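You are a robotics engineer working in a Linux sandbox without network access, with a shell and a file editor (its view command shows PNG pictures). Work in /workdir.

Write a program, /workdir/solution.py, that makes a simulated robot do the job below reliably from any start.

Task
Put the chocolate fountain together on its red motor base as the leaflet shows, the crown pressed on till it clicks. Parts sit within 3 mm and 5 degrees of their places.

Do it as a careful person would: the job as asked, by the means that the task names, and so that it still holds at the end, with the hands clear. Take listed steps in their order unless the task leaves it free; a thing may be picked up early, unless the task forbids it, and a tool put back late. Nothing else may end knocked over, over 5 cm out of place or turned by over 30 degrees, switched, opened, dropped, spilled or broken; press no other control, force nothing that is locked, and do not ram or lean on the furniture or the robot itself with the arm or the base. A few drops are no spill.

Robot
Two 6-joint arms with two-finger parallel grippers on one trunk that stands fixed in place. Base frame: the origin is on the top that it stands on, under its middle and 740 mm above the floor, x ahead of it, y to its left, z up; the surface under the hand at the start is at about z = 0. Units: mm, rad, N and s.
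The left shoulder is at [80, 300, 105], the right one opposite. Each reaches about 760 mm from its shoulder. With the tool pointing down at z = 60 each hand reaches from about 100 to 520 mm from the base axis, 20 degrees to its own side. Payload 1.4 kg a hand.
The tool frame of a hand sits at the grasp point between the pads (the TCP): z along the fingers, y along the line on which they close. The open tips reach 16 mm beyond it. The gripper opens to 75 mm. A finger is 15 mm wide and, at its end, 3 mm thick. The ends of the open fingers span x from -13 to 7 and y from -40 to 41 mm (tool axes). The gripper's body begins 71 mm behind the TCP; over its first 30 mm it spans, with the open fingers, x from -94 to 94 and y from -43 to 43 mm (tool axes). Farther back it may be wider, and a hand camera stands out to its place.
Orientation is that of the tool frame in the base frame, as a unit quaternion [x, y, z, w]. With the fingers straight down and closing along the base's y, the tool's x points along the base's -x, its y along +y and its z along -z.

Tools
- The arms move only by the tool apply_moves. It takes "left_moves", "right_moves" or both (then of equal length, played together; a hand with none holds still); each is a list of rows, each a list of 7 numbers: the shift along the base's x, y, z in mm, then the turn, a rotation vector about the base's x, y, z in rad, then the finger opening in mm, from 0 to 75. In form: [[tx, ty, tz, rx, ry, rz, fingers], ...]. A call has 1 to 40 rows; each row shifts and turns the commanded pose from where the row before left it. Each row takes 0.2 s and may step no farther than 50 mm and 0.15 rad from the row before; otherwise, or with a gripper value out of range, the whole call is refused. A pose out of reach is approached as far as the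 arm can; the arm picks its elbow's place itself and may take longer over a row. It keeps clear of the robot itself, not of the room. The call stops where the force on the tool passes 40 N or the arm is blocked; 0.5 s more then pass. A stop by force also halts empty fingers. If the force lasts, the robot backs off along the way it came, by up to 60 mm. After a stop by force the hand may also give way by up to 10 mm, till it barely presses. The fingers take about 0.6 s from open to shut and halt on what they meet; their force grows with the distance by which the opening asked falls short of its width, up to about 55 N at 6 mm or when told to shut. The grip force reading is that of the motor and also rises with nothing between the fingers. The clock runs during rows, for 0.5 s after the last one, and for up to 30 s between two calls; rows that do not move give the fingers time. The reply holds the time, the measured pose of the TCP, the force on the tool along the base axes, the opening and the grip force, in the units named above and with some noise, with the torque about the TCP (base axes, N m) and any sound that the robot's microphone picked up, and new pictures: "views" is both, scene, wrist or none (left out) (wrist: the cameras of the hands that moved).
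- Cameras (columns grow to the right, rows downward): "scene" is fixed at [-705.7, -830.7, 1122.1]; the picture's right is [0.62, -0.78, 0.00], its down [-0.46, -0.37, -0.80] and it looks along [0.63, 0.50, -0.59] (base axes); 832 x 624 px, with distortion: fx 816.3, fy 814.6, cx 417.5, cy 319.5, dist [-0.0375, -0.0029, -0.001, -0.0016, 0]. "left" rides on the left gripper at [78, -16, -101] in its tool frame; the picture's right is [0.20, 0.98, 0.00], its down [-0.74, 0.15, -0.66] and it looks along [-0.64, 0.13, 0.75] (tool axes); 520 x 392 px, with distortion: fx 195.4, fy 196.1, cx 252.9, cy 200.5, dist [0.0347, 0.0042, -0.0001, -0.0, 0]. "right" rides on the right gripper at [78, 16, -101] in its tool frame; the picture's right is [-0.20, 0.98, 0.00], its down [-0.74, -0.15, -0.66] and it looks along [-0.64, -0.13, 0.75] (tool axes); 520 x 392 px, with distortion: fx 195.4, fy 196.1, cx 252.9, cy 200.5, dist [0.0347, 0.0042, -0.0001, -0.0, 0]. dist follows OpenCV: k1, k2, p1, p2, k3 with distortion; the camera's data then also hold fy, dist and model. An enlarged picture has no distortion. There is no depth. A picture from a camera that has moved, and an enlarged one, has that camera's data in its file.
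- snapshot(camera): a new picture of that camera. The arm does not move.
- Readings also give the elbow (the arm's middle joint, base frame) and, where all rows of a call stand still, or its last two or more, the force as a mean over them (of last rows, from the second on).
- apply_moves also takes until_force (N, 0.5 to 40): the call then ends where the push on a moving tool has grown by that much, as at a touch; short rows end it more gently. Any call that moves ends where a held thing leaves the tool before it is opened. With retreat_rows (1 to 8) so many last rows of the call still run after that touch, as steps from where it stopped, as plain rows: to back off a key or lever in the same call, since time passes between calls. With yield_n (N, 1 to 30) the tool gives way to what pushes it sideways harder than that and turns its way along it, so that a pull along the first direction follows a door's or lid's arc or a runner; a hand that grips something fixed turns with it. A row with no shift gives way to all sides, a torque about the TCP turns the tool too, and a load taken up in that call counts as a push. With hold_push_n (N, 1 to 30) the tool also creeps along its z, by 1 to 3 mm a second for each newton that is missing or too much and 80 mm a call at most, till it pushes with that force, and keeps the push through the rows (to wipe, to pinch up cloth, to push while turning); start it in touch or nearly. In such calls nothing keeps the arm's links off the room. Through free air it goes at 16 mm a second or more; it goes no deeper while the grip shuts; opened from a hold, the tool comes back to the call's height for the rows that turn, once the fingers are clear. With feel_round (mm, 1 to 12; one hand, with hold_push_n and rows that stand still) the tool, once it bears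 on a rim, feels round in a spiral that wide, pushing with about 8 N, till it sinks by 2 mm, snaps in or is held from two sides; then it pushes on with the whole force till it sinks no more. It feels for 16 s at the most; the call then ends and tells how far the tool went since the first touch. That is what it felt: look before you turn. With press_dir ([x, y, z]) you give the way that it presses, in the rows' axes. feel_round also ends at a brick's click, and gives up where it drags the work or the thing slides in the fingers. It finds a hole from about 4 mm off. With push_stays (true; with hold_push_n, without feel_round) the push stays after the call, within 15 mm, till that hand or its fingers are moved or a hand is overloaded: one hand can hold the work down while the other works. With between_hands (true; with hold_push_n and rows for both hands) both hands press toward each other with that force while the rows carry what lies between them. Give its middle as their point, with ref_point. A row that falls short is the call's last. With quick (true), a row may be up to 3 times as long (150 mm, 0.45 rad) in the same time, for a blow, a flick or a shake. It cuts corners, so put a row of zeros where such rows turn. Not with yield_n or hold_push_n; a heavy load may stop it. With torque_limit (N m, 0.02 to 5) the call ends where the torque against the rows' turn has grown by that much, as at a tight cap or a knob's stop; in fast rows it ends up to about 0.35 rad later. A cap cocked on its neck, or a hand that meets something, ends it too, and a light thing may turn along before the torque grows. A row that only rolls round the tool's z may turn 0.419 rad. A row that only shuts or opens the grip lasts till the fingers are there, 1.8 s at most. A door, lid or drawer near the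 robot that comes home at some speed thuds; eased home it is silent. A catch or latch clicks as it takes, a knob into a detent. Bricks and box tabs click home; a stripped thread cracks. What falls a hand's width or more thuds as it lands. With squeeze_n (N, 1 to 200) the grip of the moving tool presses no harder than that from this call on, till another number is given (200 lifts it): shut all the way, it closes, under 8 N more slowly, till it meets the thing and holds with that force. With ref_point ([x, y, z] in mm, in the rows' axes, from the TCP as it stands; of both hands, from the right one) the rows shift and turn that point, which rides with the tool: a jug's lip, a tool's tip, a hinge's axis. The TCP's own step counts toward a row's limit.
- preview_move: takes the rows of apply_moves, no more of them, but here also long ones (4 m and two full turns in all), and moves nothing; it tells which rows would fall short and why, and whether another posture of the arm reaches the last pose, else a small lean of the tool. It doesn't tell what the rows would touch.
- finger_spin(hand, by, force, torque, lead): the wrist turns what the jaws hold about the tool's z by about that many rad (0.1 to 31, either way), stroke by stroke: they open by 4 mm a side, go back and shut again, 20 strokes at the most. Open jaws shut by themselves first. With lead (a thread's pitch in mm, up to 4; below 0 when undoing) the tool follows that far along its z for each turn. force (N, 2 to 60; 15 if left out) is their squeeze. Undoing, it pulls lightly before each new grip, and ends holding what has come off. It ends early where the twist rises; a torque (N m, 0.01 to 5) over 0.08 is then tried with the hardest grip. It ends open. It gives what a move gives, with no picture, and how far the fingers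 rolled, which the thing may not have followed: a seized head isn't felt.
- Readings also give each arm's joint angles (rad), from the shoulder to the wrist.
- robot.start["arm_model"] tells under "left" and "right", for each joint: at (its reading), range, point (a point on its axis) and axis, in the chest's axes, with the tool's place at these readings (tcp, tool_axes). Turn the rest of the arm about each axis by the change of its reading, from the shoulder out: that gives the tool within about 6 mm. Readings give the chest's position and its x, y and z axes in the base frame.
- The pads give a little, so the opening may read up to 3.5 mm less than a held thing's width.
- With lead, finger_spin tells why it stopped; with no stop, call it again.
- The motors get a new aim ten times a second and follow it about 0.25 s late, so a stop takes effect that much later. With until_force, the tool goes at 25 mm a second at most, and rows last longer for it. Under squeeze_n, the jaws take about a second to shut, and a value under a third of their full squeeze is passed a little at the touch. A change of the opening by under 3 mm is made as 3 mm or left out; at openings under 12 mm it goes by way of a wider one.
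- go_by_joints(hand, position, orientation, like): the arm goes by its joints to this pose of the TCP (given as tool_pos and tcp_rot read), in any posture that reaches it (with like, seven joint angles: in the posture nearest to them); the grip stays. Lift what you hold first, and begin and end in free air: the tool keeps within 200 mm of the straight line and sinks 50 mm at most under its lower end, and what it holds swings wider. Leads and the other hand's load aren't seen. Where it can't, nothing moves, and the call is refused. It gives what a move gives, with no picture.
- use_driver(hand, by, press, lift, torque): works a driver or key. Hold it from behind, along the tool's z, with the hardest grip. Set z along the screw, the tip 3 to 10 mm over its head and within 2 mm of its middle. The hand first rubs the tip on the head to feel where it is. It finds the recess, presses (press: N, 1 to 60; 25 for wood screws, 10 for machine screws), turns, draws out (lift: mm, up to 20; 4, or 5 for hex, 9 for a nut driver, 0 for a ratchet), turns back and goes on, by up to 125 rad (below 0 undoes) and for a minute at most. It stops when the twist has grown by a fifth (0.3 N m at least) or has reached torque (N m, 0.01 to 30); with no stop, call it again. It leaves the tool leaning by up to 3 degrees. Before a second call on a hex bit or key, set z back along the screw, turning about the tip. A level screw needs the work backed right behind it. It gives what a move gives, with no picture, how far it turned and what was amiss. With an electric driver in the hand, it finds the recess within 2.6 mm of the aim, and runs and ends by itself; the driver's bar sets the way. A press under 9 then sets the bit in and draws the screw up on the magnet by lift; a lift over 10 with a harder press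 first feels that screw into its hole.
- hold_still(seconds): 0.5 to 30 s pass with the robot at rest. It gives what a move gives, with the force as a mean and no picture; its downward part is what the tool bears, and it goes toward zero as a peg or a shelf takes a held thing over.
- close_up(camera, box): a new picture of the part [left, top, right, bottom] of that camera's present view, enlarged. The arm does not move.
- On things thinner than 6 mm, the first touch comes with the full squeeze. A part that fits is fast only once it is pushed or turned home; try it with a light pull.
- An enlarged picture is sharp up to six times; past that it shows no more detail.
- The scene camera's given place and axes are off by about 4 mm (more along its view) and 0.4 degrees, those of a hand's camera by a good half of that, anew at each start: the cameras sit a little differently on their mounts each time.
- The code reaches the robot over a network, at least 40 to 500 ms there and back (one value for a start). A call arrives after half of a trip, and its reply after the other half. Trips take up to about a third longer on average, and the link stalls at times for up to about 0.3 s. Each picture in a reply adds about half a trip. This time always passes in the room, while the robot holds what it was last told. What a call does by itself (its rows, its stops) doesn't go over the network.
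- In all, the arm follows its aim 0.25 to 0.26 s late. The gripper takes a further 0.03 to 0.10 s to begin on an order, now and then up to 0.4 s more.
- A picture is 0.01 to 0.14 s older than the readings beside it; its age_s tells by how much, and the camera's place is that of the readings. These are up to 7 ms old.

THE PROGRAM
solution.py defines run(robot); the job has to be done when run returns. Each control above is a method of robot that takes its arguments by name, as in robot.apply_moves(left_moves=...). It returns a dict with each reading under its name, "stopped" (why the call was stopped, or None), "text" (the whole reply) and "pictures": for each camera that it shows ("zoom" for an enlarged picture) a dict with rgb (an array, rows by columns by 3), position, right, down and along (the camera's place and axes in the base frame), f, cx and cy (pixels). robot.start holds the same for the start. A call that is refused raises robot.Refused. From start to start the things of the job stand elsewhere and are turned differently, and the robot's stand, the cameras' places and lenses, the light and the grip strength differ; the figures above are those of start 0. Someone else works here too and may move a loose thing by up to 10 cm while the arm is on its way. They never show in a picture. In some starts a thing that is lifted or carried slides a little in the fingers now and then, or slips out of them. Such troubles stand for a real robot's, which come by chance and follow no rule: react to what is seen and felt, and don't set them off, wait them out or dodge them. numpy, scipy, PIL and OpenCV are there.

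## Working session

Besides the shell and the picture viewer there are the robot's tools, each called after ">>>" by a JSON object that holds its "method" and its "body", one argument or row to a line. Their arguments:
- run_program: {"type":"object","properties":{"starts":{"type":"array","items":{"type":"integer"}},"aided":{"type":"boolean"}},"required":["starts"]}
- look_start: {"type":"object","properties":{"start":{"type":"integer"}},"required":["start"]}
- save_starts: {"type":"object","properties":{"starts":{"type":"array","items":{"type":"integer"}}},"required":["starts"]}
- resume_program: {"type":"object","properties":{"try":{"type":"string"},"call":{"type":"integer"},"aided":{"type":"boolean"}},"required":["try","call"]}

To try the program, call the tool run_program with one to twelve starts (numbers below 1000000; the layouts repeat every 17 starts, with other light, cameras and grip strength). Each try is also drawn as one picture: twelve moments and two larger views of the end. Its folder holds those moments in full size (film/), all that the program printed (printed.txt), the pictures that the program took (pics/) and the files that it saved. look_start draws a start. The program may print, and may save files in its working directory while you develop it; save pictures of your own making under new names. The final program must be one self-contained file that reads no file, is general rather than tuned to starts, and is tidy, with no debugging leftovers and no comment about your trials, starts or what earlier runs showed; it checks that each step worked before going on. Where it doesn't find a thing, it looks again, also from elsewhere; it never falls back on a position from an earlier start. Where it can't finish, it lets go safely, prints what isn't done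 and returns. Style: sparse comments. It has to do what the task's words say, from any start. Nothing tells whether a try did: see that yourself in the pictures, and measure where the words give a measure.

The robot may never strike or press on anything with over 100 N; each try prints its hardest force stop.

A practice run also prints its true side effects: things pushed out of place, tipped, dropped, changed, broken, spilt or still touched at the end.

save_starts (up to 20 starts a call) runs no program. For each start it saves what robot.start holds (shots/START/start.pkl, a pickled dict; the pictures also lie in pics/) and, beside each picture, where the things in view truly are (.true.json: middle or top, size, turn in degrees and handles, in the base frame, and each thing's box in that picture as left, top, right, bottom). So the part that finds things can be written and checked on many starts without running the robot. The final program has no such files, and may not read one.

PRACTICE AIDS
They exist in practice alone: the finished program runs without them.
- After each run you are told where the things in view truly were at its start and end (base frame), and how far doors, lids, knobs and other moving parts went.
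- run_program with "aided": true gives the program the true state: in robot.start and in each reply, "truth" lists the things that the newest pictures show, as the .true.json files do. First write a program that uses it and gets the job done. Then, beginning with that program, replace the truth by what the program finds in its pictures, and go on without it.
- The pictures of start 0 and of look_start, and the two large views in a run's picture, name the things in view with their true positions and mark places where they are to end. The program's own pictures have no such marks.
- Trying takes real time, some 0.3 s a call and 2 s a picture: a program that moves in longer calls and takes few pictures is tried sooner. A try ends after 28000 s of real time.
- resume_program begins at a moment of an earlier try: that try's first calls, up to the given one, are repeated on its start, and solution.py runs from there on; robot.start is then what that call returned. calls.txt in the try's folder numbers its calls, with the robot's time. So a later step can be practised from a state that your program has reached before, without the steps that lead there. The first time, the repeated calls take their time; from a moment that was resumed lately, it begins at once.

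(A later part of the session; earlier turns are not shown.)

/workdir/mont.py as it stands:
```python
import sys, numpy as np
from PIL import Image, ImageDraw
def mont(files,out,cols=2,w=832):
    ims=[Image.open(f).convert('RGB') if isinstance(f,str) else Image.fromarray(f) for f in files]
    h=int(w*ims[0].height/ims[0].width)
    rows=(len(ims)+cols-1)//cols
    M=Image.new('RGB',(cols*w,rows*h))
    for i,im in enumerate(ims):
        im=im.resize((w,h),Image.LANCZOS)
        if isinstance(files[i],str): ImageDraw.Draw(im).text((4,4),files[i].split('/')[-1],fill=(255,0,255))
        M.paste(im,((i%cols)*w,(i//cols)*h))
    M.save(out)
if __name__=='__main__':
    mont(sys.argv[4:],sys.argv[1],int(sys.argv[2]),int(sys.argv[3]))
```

View /workdir/pics/a.png

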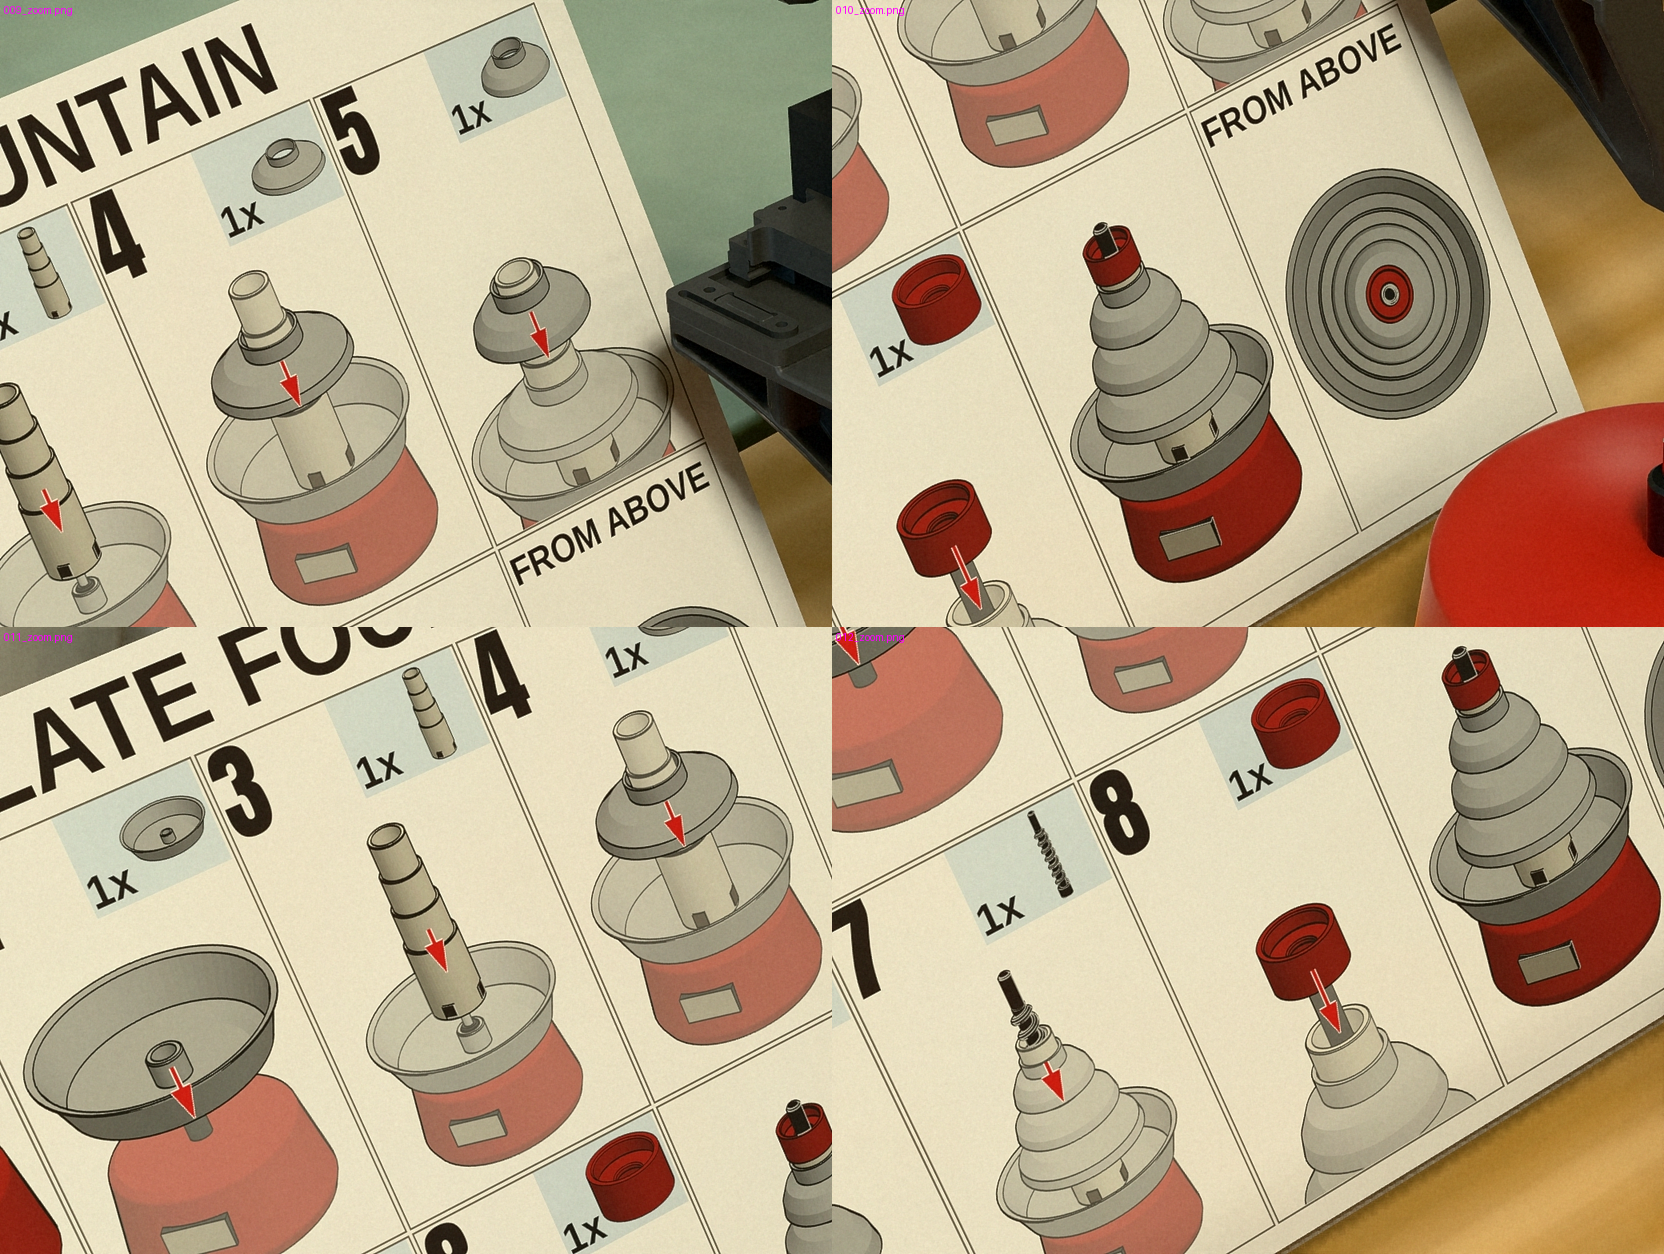

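View /workdir/pics/b.png

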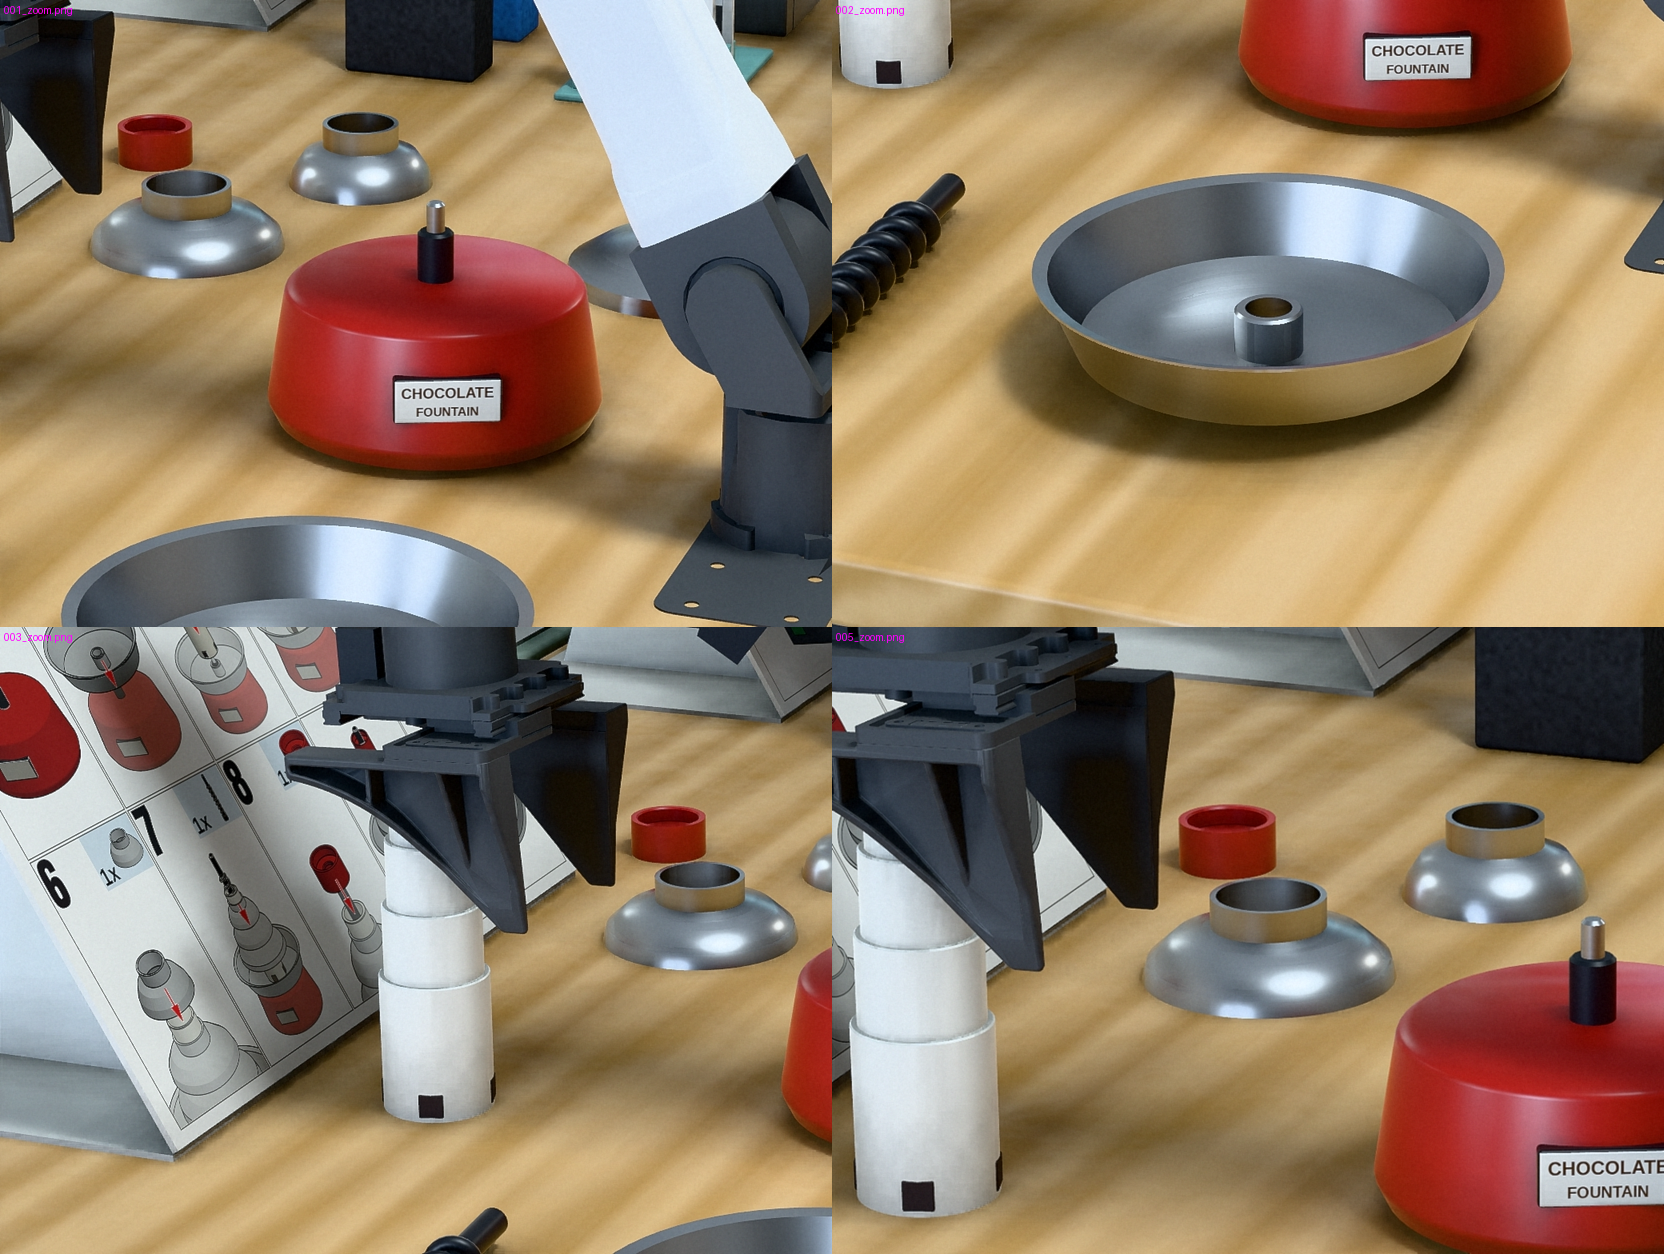

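View /workdir/pics/c.png

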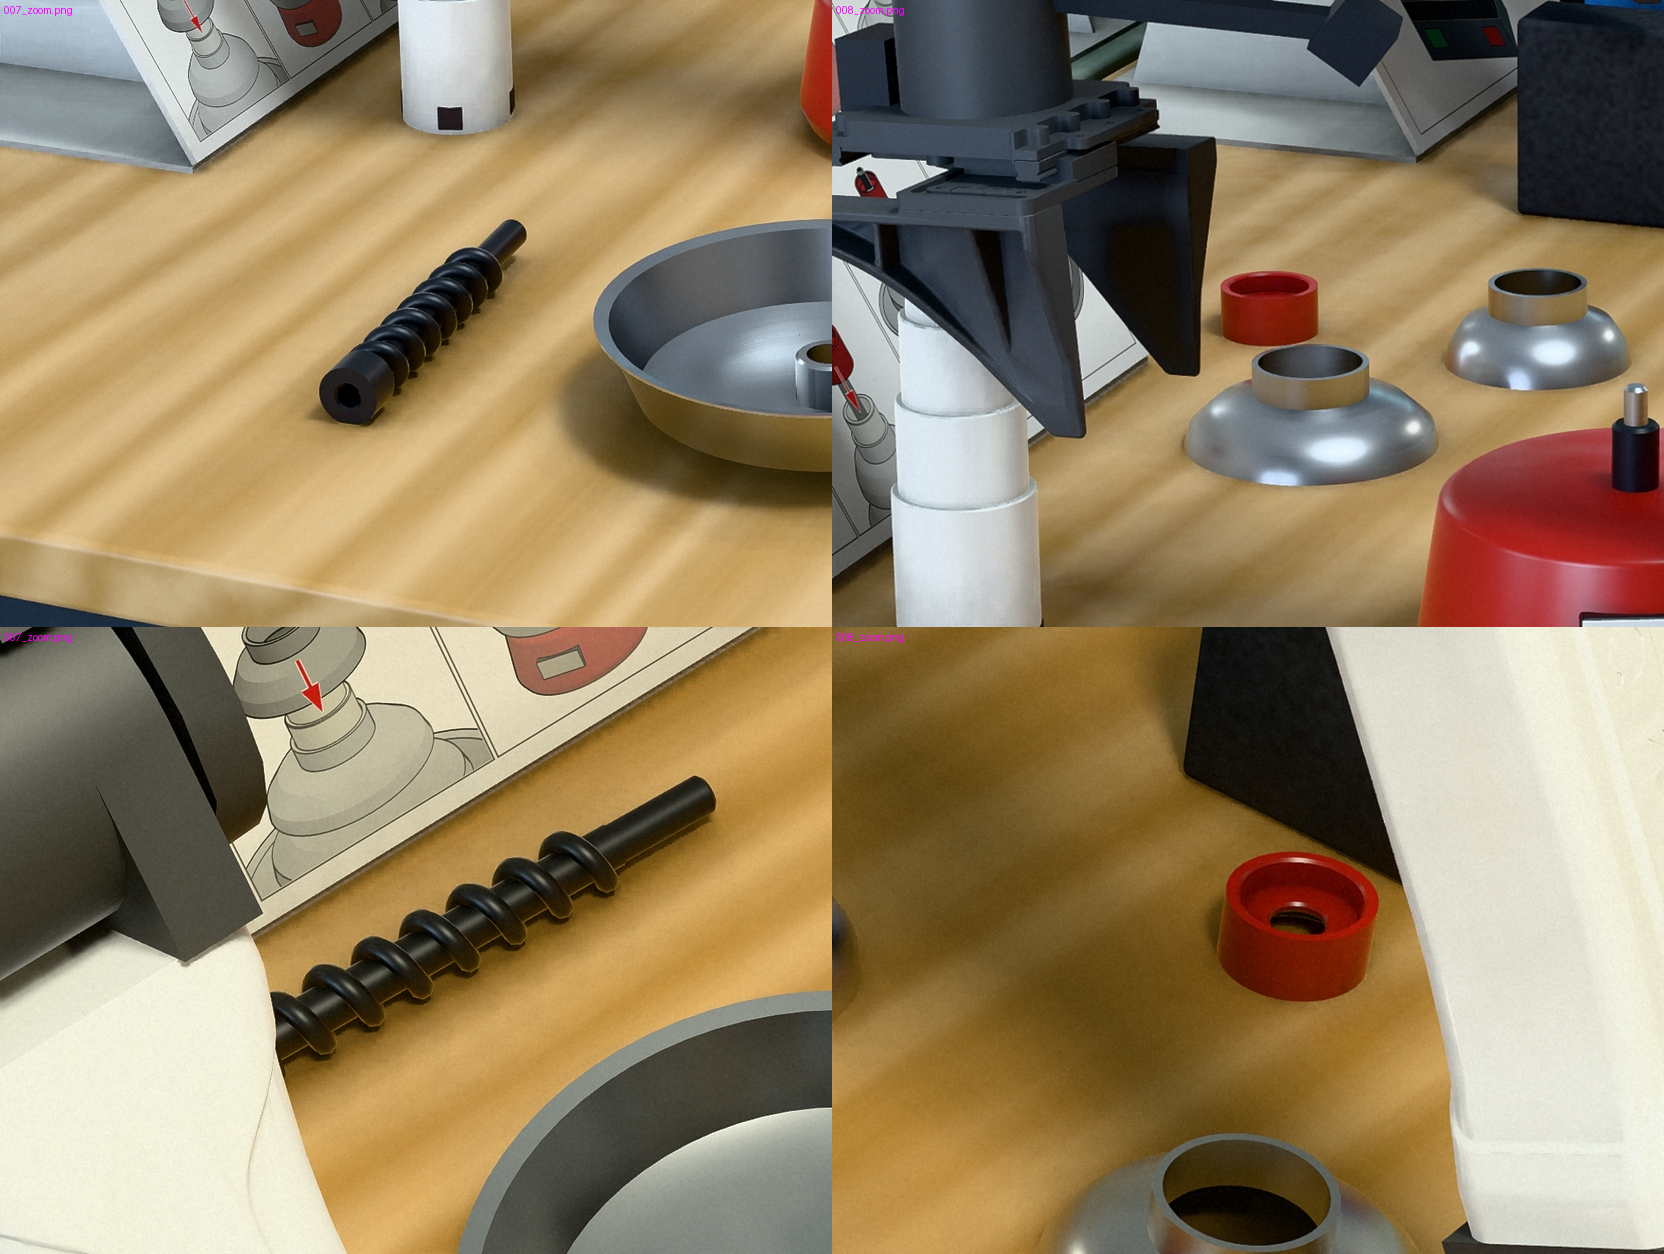

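```bash
cd /workdir; mkdir -p dev; cat > dev/kin0.py <<'EOF'
import numpy as np
from scipy.spatial.transform import Rotation as Rot
J=[0,1,3,4,5,6]
def rot(v): return Rot.from_rotvec(v).as_matrix()
def rv(R): return Rot.from_matrix(R).as_rotvec()
class Kin:
    def __init__(s,start,side):
        m=start['arm_model'][side]
        c=np.array(start['chest position'])
        s.at=np.array(m['at'])[J]; s.rng=np.array(m['range'])[J]
        s.pt=np.array(m['point'])[J]+c; s.ax=np.array(m['axis'])[J]
        s.ax/=np.linalg.norm(s.ax,axis=1)[:,None]
        s.p0=np.array(m['tcp'])+c; s.R0=Rot.from_matrix(np.array(m['tool_axes']).T).as_matrix()
    def fk(s,q,full=False):
        R=np.eye(3);t=np.zeros(3);P=[];A=[]
        for i in range(6):
            P.append(R@s.pt[i]+t);A.append(R@s.ax[i])
            Ri=rot(s.ax[i]*(q[i]-s.at[i]))
            t=t+R@(s.pt[i]-Ri@s.pt[i]);R=R@Ri
        p=R@s.p0+t;Rt=R@s.R0
        return (p,Rt,np.array(P),np.array(A)) if full else (p,Rt)
    def ik(s,p,R,q):
        q=np.array(q,float)
        for it in range(60):
            pp,RR,P,A=s.fk(q,True)
            e=np.r_[p-pp,200*rv(R@RR.T)]
            if np.linalg.norm(e)<1e-3: break
            Jm=np.vstack([np.cross(A,pp-P).T,200*A.T])
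            dq=np.linalg.solve(Jm.T@Jm+25*np.eye(6),Jm.T@e)
            q=np.clip(q+dq*min(1,.4/np.abs(dq).max()),s.rng[:,0],s.rng[:,1])
        return q,np.linalg.norm(e)
def grip_R(az,tilt):
    # fingers lean towards azimuth az by tilt; camera underneath for tilt>0
    R0=np.diag([-1.,1,-1])
    return rot([0,0,az])@rot([0,-tilt,0])@R0
EOF
cat > dev/reach.py <<'EOF'
import pickle,sys; sys.path.insert(0,'/workdir/dev')
from kin0 import *
np.set_printoptions(precision=2,suppress=True,linewidth=150)
for s in (0,5,9):
  d=pickle.load(open(f'/workdir/shots/{s}/start.pkl','rb'))
  for side in ('left','right'):
    k=Kin(d,side)
    p,R,P,A=k.fk(np.array([0,0,np.pi/2,np.pi/2,np.pi/2,0]),True)
    print(side,p,R.ravel());print(P.ravel());print(A.ravel())
k=Kin(d,'left')
for tilt in (0,20,30,40,50,60,75,90):
    out=[]
    for z in (25,100,170,250,300,380):
        ok=[r for r in range(100,800,10) if k.ik(np.array([60+r,300,z]),grip_R(0,np.radians(tilt)),k.at)[1]<.1]
        out.append((z,(min(ok),max(ok)) if ok else None))
    print(tilt,out)
EOF
python dev/reach.py
```

```text
left [281.07 299.87 188.83] [-1. -0.  0. -0.  1. -0. -0. -0. -1.]
[ 60.1  299.9   64.2   80.1  299.88 105.1   80.05 299.86 369.13 325.04 299.91 429.14 364.6  299.95 355.19 325.13 299.86 319.83]
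[ 0.  0. -1. -0.  1.  0. -0.  1.  0. -0.  1.  0.  1. -0.  0. -0.  0.  1.]
right [ 281.08 -300.04  188.81] [-1.  0.  0.  0.  1.  0. -0.  0. -1.]
[  60.1  -300.1    64.2    80.1  -300.09  105.1    80.06 -300.05  369.1   325.04 -300.08  429.15  364.61 -300.13  355.11  325.1  -300.07  319.82]
[ 0.  0.  1.  0.  1.  0.  0.  1.  0.  0.  1. -0. -1.  0. -0.  0.  0. -1.]
left [281.08 300.1  188.72] [-1. -0. -0. -0.  1.  0.  0.  0. -1.]
[ 60.1  300.1   64.1   80.1  300.1  105.    80.11 300.04 369.08 325.06 300.09 429.04 364.61 300.09 355.02 325.09 300.09 319.73]
[ 0.  0. -1.  0.  1.  0.  0.  1.  0.  0.  1. -0.  1. -0. -0.  0. -0.  1.]
right [ 281.12 -299.87  188.69] [-1.  0. -0.  0.  1. -0.  0. -0. -1.]
[  60.1  -299.9    64.1    80.1  -299.88  105.     80.1  -299.91  369.    325.08 -299.85  429.08  364.6  -299.89  355.07  325.1  -299.9   319.75]
[ 0.  0.  1.  0.  1.  0.  0.  1.  0.  0.  1.  0. -1. -0. -0.  0. -0. -1.]
left [280.92 299.93 188.83] [-1.  0. -0.  0.  1.  0.  0.  0. -1.]
[ 59.9  299.9   64.2   79.9  299.88 105.1   79.87 299.9  369.15 324.89 299.89 429.05 364.37 299.94 355.11 324.9  299.92 319.75]
[ 0.  0. -1.  0.  1.  0.  0.  1.  0.  0.  1.  0.  1. -0. -0.  0. -0.  1.]
right [ 280.95 -300.11  188.87] [-1.  0.  0.  0.  1.  0. -0.  0. -1.]
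[  59.9  -300.1    64.2    79.9  -300.07  105.1    79.91 -300.08  369.15  324.82 -300.08  429.21  364.33 -300.11  355.15  324.87 -300.07  319.88]
[ 0.  0.  1.  0.  1.  0.  0.  1.  0.  0.  1.  0. -1.  0. -0.  0.  0. -1.]
0 [(25, (100, 460)), (100, (100, 410)), (170, (150, 290)), (250, None), (300, None), (380, None)]
20 [(25, (100, 550)), (100, (100, 520)), (170, (100, 470)), (250, (200, 350)), (300, None), (380, None)]
30 [(25, (100, 590)), (100, (100, 560)), (170, (100, 520)), (250, (130, 450)), (300, (230, 350)), (380, None)]
40 [(25, (100, 630)), (100, (100, 610)), (170, (100, 570)), (250, (100, 510)), (300, (140, 450)), (380, None)]
50 [(25, (150, 680)), (100, (100, 650)), (170, (100, 620)), (250, (100, 570)), (300, (100, 520)), (380, (190, 400))]
60 [(25, (240, 710)), (100, (150, 690)), (170, (100, 670)), (250, (100, 620)), (300, (100, 580)), (380, (110, 480))]
75 [(25, (330, 750)), (100, (220, 740)), (170, (180, 720)), (250, (100, 690)), (300, (100, 660)), (380, (100, 590))]
90 [(25, (500, 770)), (100, (340, 770)), (170, (230, 760)), (250, (180, 740)), (300, (110, 710)), (380, (100, 660))]
```

```bash
cd /workdir; cat > solution.py <<'EOF'
import os, sys, pickle, time
import numpy as np
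sys.path.insert(0,'/workdir/dev')
def run(robot):
    print(os.getcwd(), os.listdir('.'))
    from kin0 import Kin, rot, rv, grip_R, Rot
    np.set_printoptions(precision=3,suppress=True,linewidth=150)
    k=Kin(robot.start,'left')
    cp=np.array(robot.start['left_tool_pos'],float); cR=Rot.from_quat(robot.start['left_tcp_rot']).as_matrix()
    def show(tag,r):
        p=np.array(r['left_tool_pos']);R=Rot.from_quat(r['left_tcp_rot']).as_matrix();q=np.array(r['left_joint angles'])[[0,1,3,4,5,6]]
        qc,e=k.ik(cp,cR,q); pf,Rf=k.fk(q)
        print(tag,r['clock'],'dp',np.round(p-cp,1),'dq',np.round((q-qc)*1000),'fkerr',np.round(np.linalg.norm(pf-p),1),'F',r['left_wrist_force'],r['stopped'])
    def go(p,R,tag,n=None):
        nonlocal cp,cR
        d=p-cp;w=rv(R@cR.T)
        n=n or int(max(np.linalg.norm(d)/30,np.linalg.norm(w)/.1))+1
        r=robot.apply_moves(left_moves=[[*(d/n),*(w/n),75]]*n)
        cp,cR=p.copy(),R
        show(tag,r); return r
    r=go(cp,cR,'still'); print(r['text'])
    r=go(cp+[0,0,30],cR,'up')
    r=go(np.array([330,150,250.]),grip_R(-.5,.7),'A')
    r=robot.hold_still(seconds=2); show('hold',r)
    for ax in range(3):
        for d in (1,1,1,2,2,4,-1,-1,-1,-2,-2,-4,-4):
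            r=go(cp+np.eye(3)[ax]*d,cR,f'ax{ax} {d}')
    for i in range(3):
        r=go(cp,cR,'zero')
    r=robot.preview_move(left_moves=[[400,0,0,0,0,0,75]]); print(r)
    r=robot.snapshot(camera='left'); print(r['text'], {a:b for a,b in r['pictures']['left'].items() if a!='rgb'})
    r=robot.close_up(camera='left',box=[160,100,360,250]); print(r['text'], {a:b for a,b in r['pictures']['zoom'].items() if a!='rgb'})
    r=robot.snapshot(camera='scene')
    open('hello.txt','w').write('x')
EOF
```

```text
(no output)
```

>>> {"method": "run_program", "body": {
  "starts": [3]
}}

```text
start 3: the program ran to its end; ended at 48 s after 50 calls; force stops 0; side effects: none; picture: runs/005_start3/film.png
truly, at the start (base frame, mm): fountain motor base middle [211.0, 12.0, 51.0], turned 1.0 degrees; fountain basin middle [227.0, 270.0, 19.0], turned -90.0 degrees; fountain tower middle [413.0, -91.0, 77.0], turned -48.0 degrees; large fountain tier middle [159.0, -162.0, 17.0], turned -151.0 degrees; medium fountain tier middle [291.0, -350.0, 17.0], turned 37.0 degrees; small fountain tier middle [507.0, -297.0, 17.0], turned -107.0 degrees; fountain auger middle [441.0, 290.0, 11.0], turned -11.0 degrees; fountain crown middle [408.0, -361.0, 10.0], turned -14.0 degrees; black filter foam middle [425.0, -485.0, 45.0], turned -90.0 degrees; filter grid middle [285.0, -466.0, 50.0], turned -90.0 degrees; filter grid middle [285.0, -511.0, 50.0], turned -90.0 degrees; drip stand middle [285.0, -515.0, 13.0], turned -90.0 degrees; blue filter foam middle [425.0, -575.0, 45.0], turned -90.0 degrees; filter impeller middle [285.0, -559.0, 27.0], turned -90.0 degrees; chocolate fountain leaflet middle [622.0, 50.0, 133.0], turned -86.0 degrees; carbon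 cartridge middle [425.0, -660.0, 45.0], turned -90.0 degrees
truly, at the end (base frame, mm): fountain motor base middle [211.0, 12.0, 51.0], turned 1.0 degrees; fountain basin middle [227.0, 270.0, 19.0], turned -90.0 degrees; fountain tower middle [413.0, -91.0, 77.0], turned -48.0 degrees; large fountain tier middle [159.0, -162.0, 17.0], turned -151.0 degrees; medium fountain tier middle [291.0, -350.0, 17.0], turned 37.0 degrees; small fountain tier middle [507.0, -297.0, 17.0], turned -107.0 degrees; fountain auger middle [441.0, 290.0, 11.0], turned -11.0 degrees; fountain crown middle [408.0, -361.0, 10.0], turned -14.0 degrees; black filter foam middle [425.0, -485.0, 45.0], turned -90.0 degrees; filter grid middle [285.0, -466.0, 50.0], turned -90.0 degrees; filter grid middle [285.0, -511.0, 50.0], turned -90.0 degrees; drip stand middle [285.0, -515.0, 13.0], turned -90.0 degrees; blue filter foam middle [425.0, -575.0, 45.0], turned -90.0 degrees; filter impeller middle [285.0, -559.0, 27.0], turned -90.0 degrees; chocolate fountain leaflet middle [622.0, 50.0, 133.0], turned -86.0 degrees; carbon cartridge middle [425.0, -660.0, 45.0], turned -90.0 degrees
one
ax2 1 32.6 dp [-1.6  0.9 -2.6] dq [-1. -9. 15. -4. -7. -8.] fkerr 0.5 F [-0.4, 0.1, -0.9] None
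ax2 1 33.6 dp [-0.5  0.1 -0.2] dq [-3. -6.  9. -8. -9. -8.] fkerr 0.5 F [-0.7, 0.3, 0.0] None
ax2 1 34.5 dp [-0.5  0.4  0.4] dq [-3. -8.  8. -7. -7. -8.] fkerr 0.2 F [-0.8, 0.2, -0.7] None
ax2 2 35.5 dp [-0.6  0.4 -0.1] dq [ -3. -10.  12. -12.  -9.  -8.] fkerr 0.6 F [0.2, 0.6, -1.0] None
ax2 2 36.4 dp [-0.5  0.4 -0.8] dq [ -3. -11.  16. -13.  -9.  -8.] fkerr 0.2 F [-0.3, 1.2, -2.1] None
ax2 4 37.3 dp [ 0.5  0.1 -0.8] dq [ -3.  -9.  14. -14.  -9.  -9.] fkerr 0.4 F [-1.4, 0.3, -1.2] None
ax2 -1 38.3 dp [0.7 0.3 0.7] dq [-5. -5.  5. -9. -9. -9.] fkerr 0.2 F [-0.8, -0.4, 0.0] None
ax2 -1 39.3 dp [0.5 0.  1.7] dq [-3. -3. -1. -5. -9. -8.] fkerr 0.4 F [0.3, 0.1, 0.3] None
ax2 -1 40.2 dp [0.5 0.  2.7] dq [-3. -2. -7. -1. -9. -8.] fkerr 0.4 F [0.3, -0.1, 0.6] None
ax2 -2 41.1 dp [-0.1  0.1  3. ] dq [ -3.   1. -11.   5.  -9.  -8.] fkerr 0.5 F [0.2, -0.7, 1.6] None
ax2 -2 42.1 dp [-0.2  0.2  0.7] dq [-3.  5. -8.  8. -9. -8.] fkerr 0.4 F [0.4, 0.3, 1.0] None
ax2 -4 43.0 dp [-0.3 -0.1 -1.4] dq [-1.  9. -7. 10. -7. -8.] fkerr 0.2 F [0.1, 0.5, 1.4] None
ax2 -4 44.0 dp [ 0.   0.3 -1. ] dq [-3. 10. -7.  9. -9. -8.] fkerr 0.7 F [0.9, -0.3, 1.0] None
zero 44.9 dp [ 0.   0.3 -1.1] dq [-3. 10. -7.  9. -9. -8.] fkerr 0.7 F [0.3, -0.7, 0.2] None
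zero 45.8 dp [ 0.   0.3 -1.1] dq [-3. 10. -7.  9. -9. -8.] fkerr 0.7 F [0.5, -0.6, 1.1] None
zero 46.8 dp [ 0.   0.3 -1.1] dq [-3. 10. -7.  9. -9. -8.] fkerr 0.7 F [1.1, -0.8, 0.8] None
{'stopped': None, 'text': "left hand would fall short: row 1 (row 1: the arm can't take that pose from this posture; short by 176.0 mm and 0.0 rad; no clear posture reaches the last pose from here)", 'left hand would fall short': "row 1 (row 1: the arm can't take that pose from this posture; short by 176.0 mm and 0.0 rad; no clear posture reaches the last pose from here)", 'pictures': {}}
taken {'position': array([211.1, 191.1, 273.6]), 'right': array([ 0.338,  0.932, -0.128]), 'down': array([0.209, 0.058, 0.976]), 'along': array([ 0.918, -0.357, -0.176]), 'f': 195.4, 'cx': 252.9, 'cy': 200.5, 'fy': 196.1, 'dist': array([ 0.035,  0.004, -0.   , -0.   ,  0.   ]), 'model': 'radial', 'age_s': 0.043}
2.63 times; it has an f, cx and cy of its own {'position': array([211.1, 191.1, 273.6]), 'right': array([ 0.338,  0.932, -0.128]), 'down': array([0.209, 0.058, 0.976]), 'along': array([ 0.918, -0.357, -0.176]), 'f': 513.1, 'cx': 241.8, 'cy': 261.3, 'age_s': 0.025}
```

```bash
cd /workdir; head -c 5500 runs/005_start3/printed.txt; ls runs/005_start3; head -5 runs/005_start3/calls.txt
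```

```text
/workdir/runs/005_start3 ['.link', 'solution.py', 'printed.txt', 'pics']
still 1.0 dp [ 0.  -0.3  0. ] dq [ 0. -1. -1. -2.  0.  1.] fkerr 0.8 F [-0.6, 0.2, -0.6] None
clock: 1.0
left_tool_pos: [398.1, 293.9, 117.2]
left_tcp_rot: [-0.001, 1.0, -0.006, -0.004]
left_wrist_force: [-0.6, 0.2, -0.6]
left_mean force: [-0.17, -0.09, 0.07]
left_ft_torque: [-0.03, 0.03, -0.02]
left_opening: 75.0
left_grip_force: 0.1
left_joint angles: [0.01, 0.438, 0.0, 1.319, 1.389, 1.559, 0.012]
left_elbow: [192.0, 299.1, 344.0]
right_tool_pos: [396.0, -295.1, 122.7]
right_tcp_rot: [0.002, 1.0, 0.004, -0.016]
right_wrist_force: [-0.2, -0.2, 0.1]
right_mean force: [-0.11, 0.13, 0.13]
right_ft_torque: [0.05, 0.0, -0.04]
right_opening: 75.0
right_grip_force: 0.0
right_joint angles: [0.009, 0.456, 0.0, 1.279, 1.438, 1.56, 0.01]
right_elbow: [196.2, -299.1, 341.9]
left joints allow a turn about the tool's z of: [2.094, -2.094]
chest position: [0.0, -0.1, 104.9]
chest axes: [[1.0, 0.0, 0.0], [0.0, 1.0, 0.0], [0.0, 0.0, 1.0]]
up 1.9 dp [-1.8  0.7  1.6] dq [ -3. -16.  16.  -8.   0.   1.] fkerr 0.3 F [-1.5, 0.5, -1.0] None
A 4.5 dp [ 0.   0.2 -2.1] dq [-3.  7. -0.  4. -3.  0.] fkerr 0.5 F [0.8, -1.0, 1.0] None
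hold 7.2 dp [-0.1  0.1 -2.1] dq [-3.  7. -0.  4. -4.  0.] fkerr 0.5 F [1.6, -0.2, 1.3] None
ax0 1 8.1 dp [-0.7 -0.2 -1.9] dq [-1.  4.  2.  3. -2.  2.] fkerr 0.5 F [0.6, 0.3, 0.6] None
ax0 1 9.2 dp [-1.4  0.7 -2.1] dq [-1.  1.  3.  4. -3.  3.] fkerr 0.5 F [0.0, 0.8, -0.1] None
ax0 1 10.1 dp [-2.4  0.7 -2.1] dq [ 1. -2.  7.  5.  0.  5.] fkerr 0.3 F [0.3, 0.1, -0.1] None
ax0 2 11.1 dp [-4.2  1.  -1.9] dq [ 2. -9. 10.  7.  1.  8.] fkerr 0.5 F [-1.2, 0.5, -1.3] None
ax0 2 12.0 dp [-5.4  1.4 -2. ] dq [  4. -13.  15.   8.   3.   9.] fkerr 0.6 F [-1.2, 0.1, -1.1] None
ax0 4 13.0 dp [-5.2  1.9 -3.5] dq [  5. -11.  17.   8.   6.  12.] fkerr 0.4 F [-1.8, 0.2, -0.6] None
ax0 -1 13.9 dp [-4.3  1.9 -3.5] dq [  3. -10.  15.   7.   5.  10.] fkerr 0.4 F [0.0, -1.4, -0.1] None
ax0 -1 14.8 dp [-3.5  1.5 -3.4] dq [ 3. -7. 13.  7.  6.  9.] fkerr 0.2 F [-1.5, -0.1, 0.1] None
ax0 -1 15.8 dp [-2.8  1.2 -3.3] dq [ 3. -4. 10.  8.  5.  8.] fkerr 0.5 F [-0.2, 0.0, -1.4] None
ax0 -2 16.7 dp [-1.4  0.3 -3.1] dq [2. 2. 6. 6. 2. 5.] fkerr 0.5 F [0.6, 0.0, 0.4] None
ax0 -2 17.6 dp [ 0.  -0.2 -2.5] dq [0. 8. 1. 5. 2. 2.] fkerr 0.7 F [0.5, -0.1, 0.5] None
ax0 -4 18.6 dp [ 1.6 -0.5 -1.5] dq [-3.  9. -3.  1. -6. -4.] fkerr 0.4 F [1.1, -0.5, 0.9] None
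ax0 -4 19.5 dp [ 1.6 -0.8  0.1] dq [-2.  7. -5. -2. -6. -6.] fkerr 0.3 F [0.8, -0.7, 1.3] None
ax1 1 20.5 dp [ 1.6 -1.3  0.7] dq [-1.  7. -6. -3. -6. -3.] fkerr 0.4 F [1.0, -1.1, 1.0] None
ax1 1 21.4 dp [ 1.2 -1.5 -0.3] dq [ 0.  6. -2. -3. -3. -1.] fkerr 0.2 F [0.0, -0.3, 1.1] None
ax1 1 22.3 dp [ 1.4 -2.1 -0.3] dq [ 2.  9. -3. -3. -2.  0.] fkerr 0.8 F [0.8, -1.1, 0.4] None
ax1 2 23.3 dp [ 2.1 -1.7 -0.1] dq [ 2.  9. -6. -4.  1.  6.] fkerr 0.5 F [0.7, 0.2, 0.9] None
ax1 2 24.2 dp [ 2.3 -1.4 -1. ] dq [ 3.  9. -3. -6.  6.  9.] fkerr 0.3 F [0.3, -0.2, -0.6] None
ax1 4 25.1 dp [ 2.5 -1.8 -0.1] dq [ 7.  8. -4. -8. 11. 10.] fkerr 0.3 F [0.7, -0.4, 0.5] None
ax1 -1 26.1 dp [ 2.3 -1.3 -0.2] dq [ 4.  8. -3. -7.  9.  9.] fkerr 0.4 F [0.5, 0.7, 0.1] None
ax1 -1 27.0 dp [ 2.1 -1.3 -0.3] dq [ 4.  6. -1. -7.  7.  6.] fkerr 0.2 F [-0.1, -0.6, -0.6] None
ax1 -1 28.0 dp [ 2.1 -0.2 -0.3] dq [ 0.  5. -0. -6.  5.  3.] fkerr 0.3 F [1.5, -1.4, 0.3] None
ax1 -2 28.9 dp [ 1.6  0.9 -0.3] dq [-5.  1.  2. -5.  2. -1.] fkerr 0.3 F [-0.3, 0.1, 0.0] None
ax1 -2 29.8 dp [ 0.9  1.2 -0.2] dq [-5. -2.  4. -4. -3. -7.] fkerr 0.3 F [-0.3, 0.9, -0.2] None
ax1 -4 30.8 dp [-0.5  1.9 -1.1] dq [ -7.  -5.   7.  -2.  -9. -10.] fkerr 0.4 F [-0.4, -0.2, 0.5] None
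ax1 -4 31.7 dp [-1.5  1.5 -2. ] dq [-5. -7. 12. -0. -9. -9.] fkerr 0.4 F [-0.4, 0.2, -0.3] None
ax2 1 32.6 dp [-1.6  0.9 -2.6] dq [-1. -9. 15. -4. -7. -8.] fkerr 0.5 F [-0.4, 0.1, -0.9] None
ax2 1 33.6 dp [-0.5  0.1 -0.2] dq [-3. -6.  9. -8. -9. -8.] fkerr 0.5 F [-0.7, 0.3, 0.0] None
ax2 1 34.5 dp [-0.5  0.4  0.4] dq [-3. -8.  8. -7. -7. -8.] fkerr 0.2 F [-0.8, 0.2, -0.7] None
ax2 2 35.5 dp [-0.6  0.4 -0.1] dq [ -3. -10.  12. -12.  -9.  -8.] fkerr 0.6 F [0.2, 0.6, -1.0] None
ax2 2 36.4 dp [-0.5  0.4 -0.8] dq [ -3. -11.  16. -13.  -9.  -8.] fkerr 0.2 F [-0.3, 1.2, -2.1] None
ax2 4 37.3 dp [ 0.5  0.1 -0.8] dq [ -3.  -9.  14. -14.  -9.  -9.] fkerr 0.4 F [-1.4, 0.3, -1.2] None
ax2 -1 38.3 dp [0.7 0.3 0.7] dq [-5. -5.  5. -9. -9. -9.] fkerr 0.2 F [-0.8, -0.4, 0.0] None
ax2 -1 39.3 dp [0.5 0.  1.7] dq [-3. -3. -1. -5. -9. -8.] fkerr 0.4 F [0.3, 0.1, 0.3] None
ax2 -1 40.2 dp [0.5 0.  2.7] dq [-3. -2. -7. -1. -9. -8.] fkerr 0.4 F [0.3, -0.1, 0.6] None
ax2 -2 41.1 dp [-0.1  0.1  3. ] dq [ -3.   1. -11.   5.  -9.  -8.] fkerr 0.5 F [0.2, -0.7, 1.6] None
ax2 -2 42.1 dp [-0.2  0.2  0.7] dq [-3.  5. -8.  8. -9. -8.] fkerr 0.4 F [0.4, 0.3, 1.0] None
ax2 -4 43.0 dp [-0.3 -0.1 -1.4] dq [-1.  9. -7. 10. -7. -8.] fkerr 0.2 F [0.1, 0.5, 1.4] None
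ax2 -4 44.0 dp [ 0.   0.3 -1. ] dq [-3. 10. -7.  9. -9. -8.] fkerr 0.7 F [0.9, -0.3, 1.0] None
zero 44.9 dp [ 0.   0.3 -1.1] dq [-3. 10. -7.  9. -9. -8.] fkerr 0.7 F [0.3, -0.7, 0.2] None
zero 45.8 dp [ 0.   0.3 -1.1] dq [-3. 10. -7.  9. -9. -8.] fkerr 0.7 F [0.5, -0.6, 1.1] None
zero 46.8 dp [ 0.   0.3 -1.1] dq [-3. 10. -7.  9. -9. -8.] fkerr 0.7 F [1.1, -0.8, 0.8] None
{'stopped': None, 'text': "left hand would fall short: row 1 (row 1: the arm can't take that pose from this posture; short by 176.0 mm and 0.0 rad; no clear posture reaches the last pose from here)", 'left hand calls.txt
film
film.png
hello.txt
pics
printed.txt
solution.py
1 1.0 s apply_moves
2 1.9 s apply_moves
3 4.5 s apply_moves
4 7.2 s hold_still
5 8.1 s apply_moves
```

```bash
cd /workdir; ls runs/005_start3/pics; python mont.py pics/a.png 2 700 runs/005_start3/pics/*_left.png runs/005_start3/pics/*zoom.png $(ls runs/005_start3/pics/*scene.png | tail -1)
```

```text
000_left.json
000_left.png
000_right.json
000_right.png
000_scene.json
000_scene.png
056_left.json
056_left.png
057_zoom.json
057_zoom.png
058_scene.json
058_scene.png
```

View /workdir/pics/a.png

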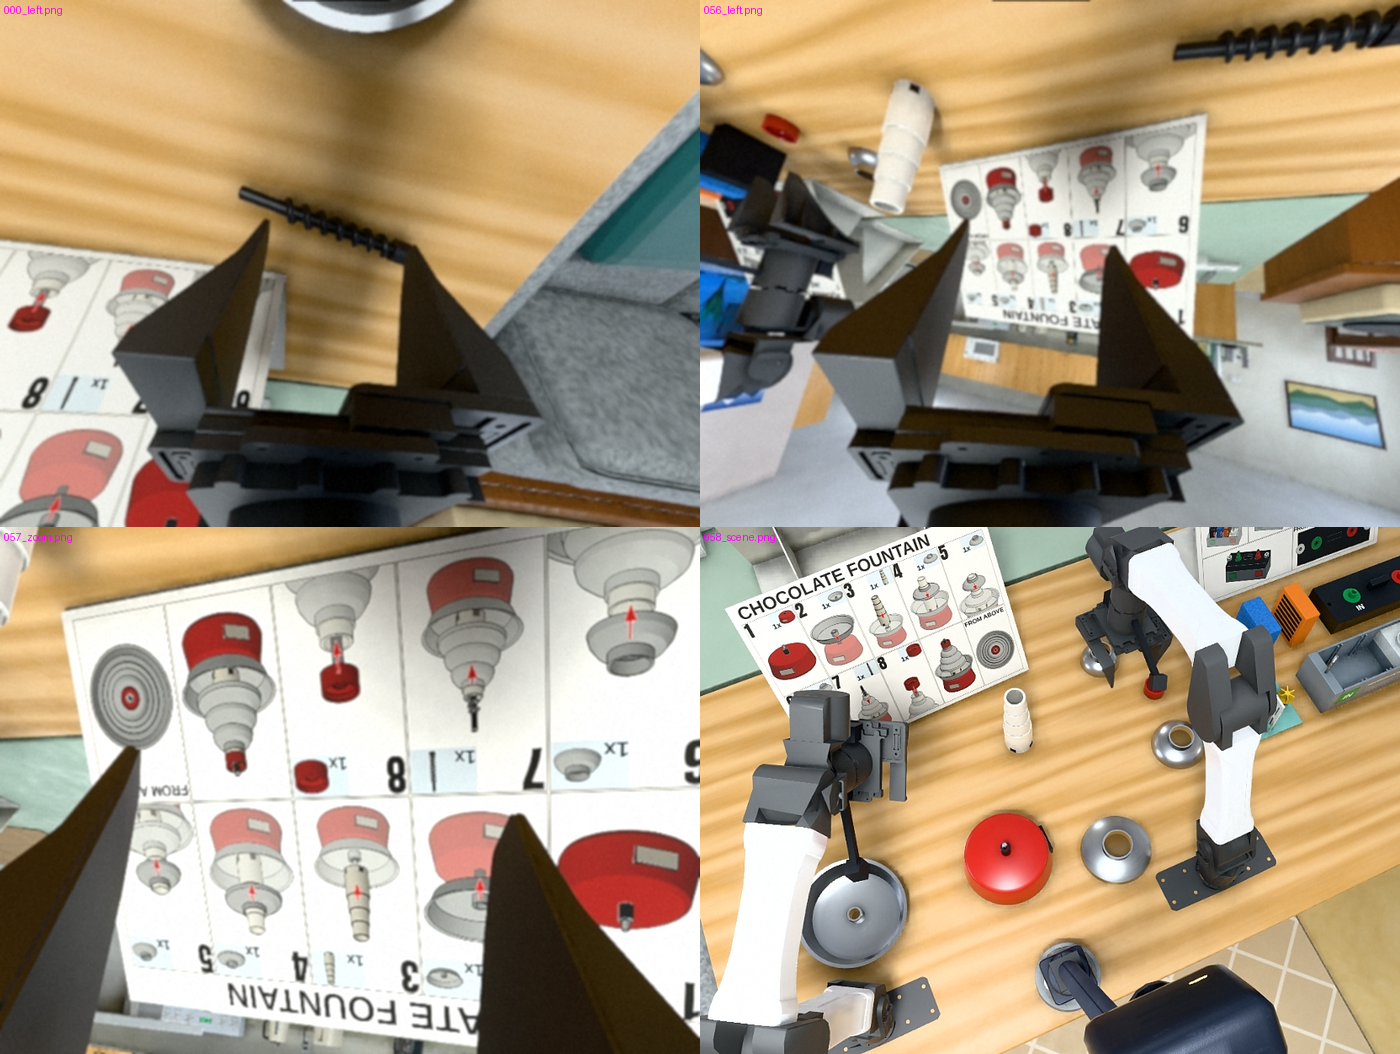

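```bash
cd /workdir; cat > dev/rect.py <<'EOF'
import json,numpy as np,cv2,sys
from PIL import Image
def load(path):
    c=json.load(open(path.replace('.png','.json')))
    c={k:(np.array(v) if isinstance(v,list) else v) for k,v in c.items()}
    c['rgb']=np.array(Image.open(path).convert('RGB'));return c
def proj(c,P):
    d=P-c['position'];z=d@c['along']
    return np.stack([c['cx']+c['f']*(d@c['right'])/z,c['cy']+c['f']*(d@c['down'])/z],-1)
def rect(c,p,rr,z0,z1,s=8,axis=np.array([0,0,1.]),step=10):
    v=np.array(p,float)-c['position'];u=np.cross(v,axis);u/=np.linalg.norm(u)
    R,Z=np.meshgrid(np.arange(-rr,rr,1/s),np.arange(z1,z0,-1/s))
    uv=proj(c,np.array(p,float)+R[...,None]*u+Z[...,None]*axis).astype(np.float32)
    im=cv2.remap(c['rgb'],uv[...,0],uv[...,1],cv2.INTER_CUBIC)
    im=(255*(im/255)**.75).astype(np.uint8)
    o=im.copy()
    for r in range(-int(rr)//step*step,int(rr)+1,step):
        x=int((r+rr)*s);cv2.line(o,(x,0),(x,9999),(0,255,255),1);cv2.putText(im,str(r),(x+2,12),0,.4,(0,0,255));cv2.putText(o,str(r),(x+2,12),0,.4,(0,0,255))
    for z in range(int(z0)//step*step,int(z1)+1,step):
        y=int((z1-z)*s);cv2.line(o,(0,y),(9999,y),(0,255,255),1);cv2.putText(im,str(z),(2,y-2),0,.4,(0,0,255));cv2.putText(o,str(z),(2,y-2),0,.4,(0,0,255))
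    return cv2.addWeighted(im,.65,o,.35,0)
def stack(ims,ax=0):
    w=max(i.shape[1-ax] for i in ims)
    return np.concatenate([np.pad(i,[(0,0),(0,w-i.shape[1]),(0,0)] if ax==0 else [(0,w-i.shape[0]),(0,0),(0,0)]) for i in ims],ax)
if __name__=='__main__':
    L=lambda s,n:load(f'runs/004_start{s}/pics/{n:03d}_zoom.png')
    a=rect(L(14,1),[239,235,0],100,-35,115,6)
    b=rect(L(14,2),[196,520,0],100,-35,75,6)
    Image.fromarray(stack([a,b])).save('pics/a.png')
    a=rect(L(13,3),[202,-37,0],45,-30,185,6)
    b=stack([rect(L(14,8),[431,54,0],65,-25,45,7),rect(L(14,8),[384,-72,0],65,-20,45,7),rect(L(14,8),[502,-72,0],65,-15,35,7)])
    Image.fromarray(stack([a,b],1)).save('pics/b.png')
EOF
python dev/rect.py
```

```text
(no output)
```

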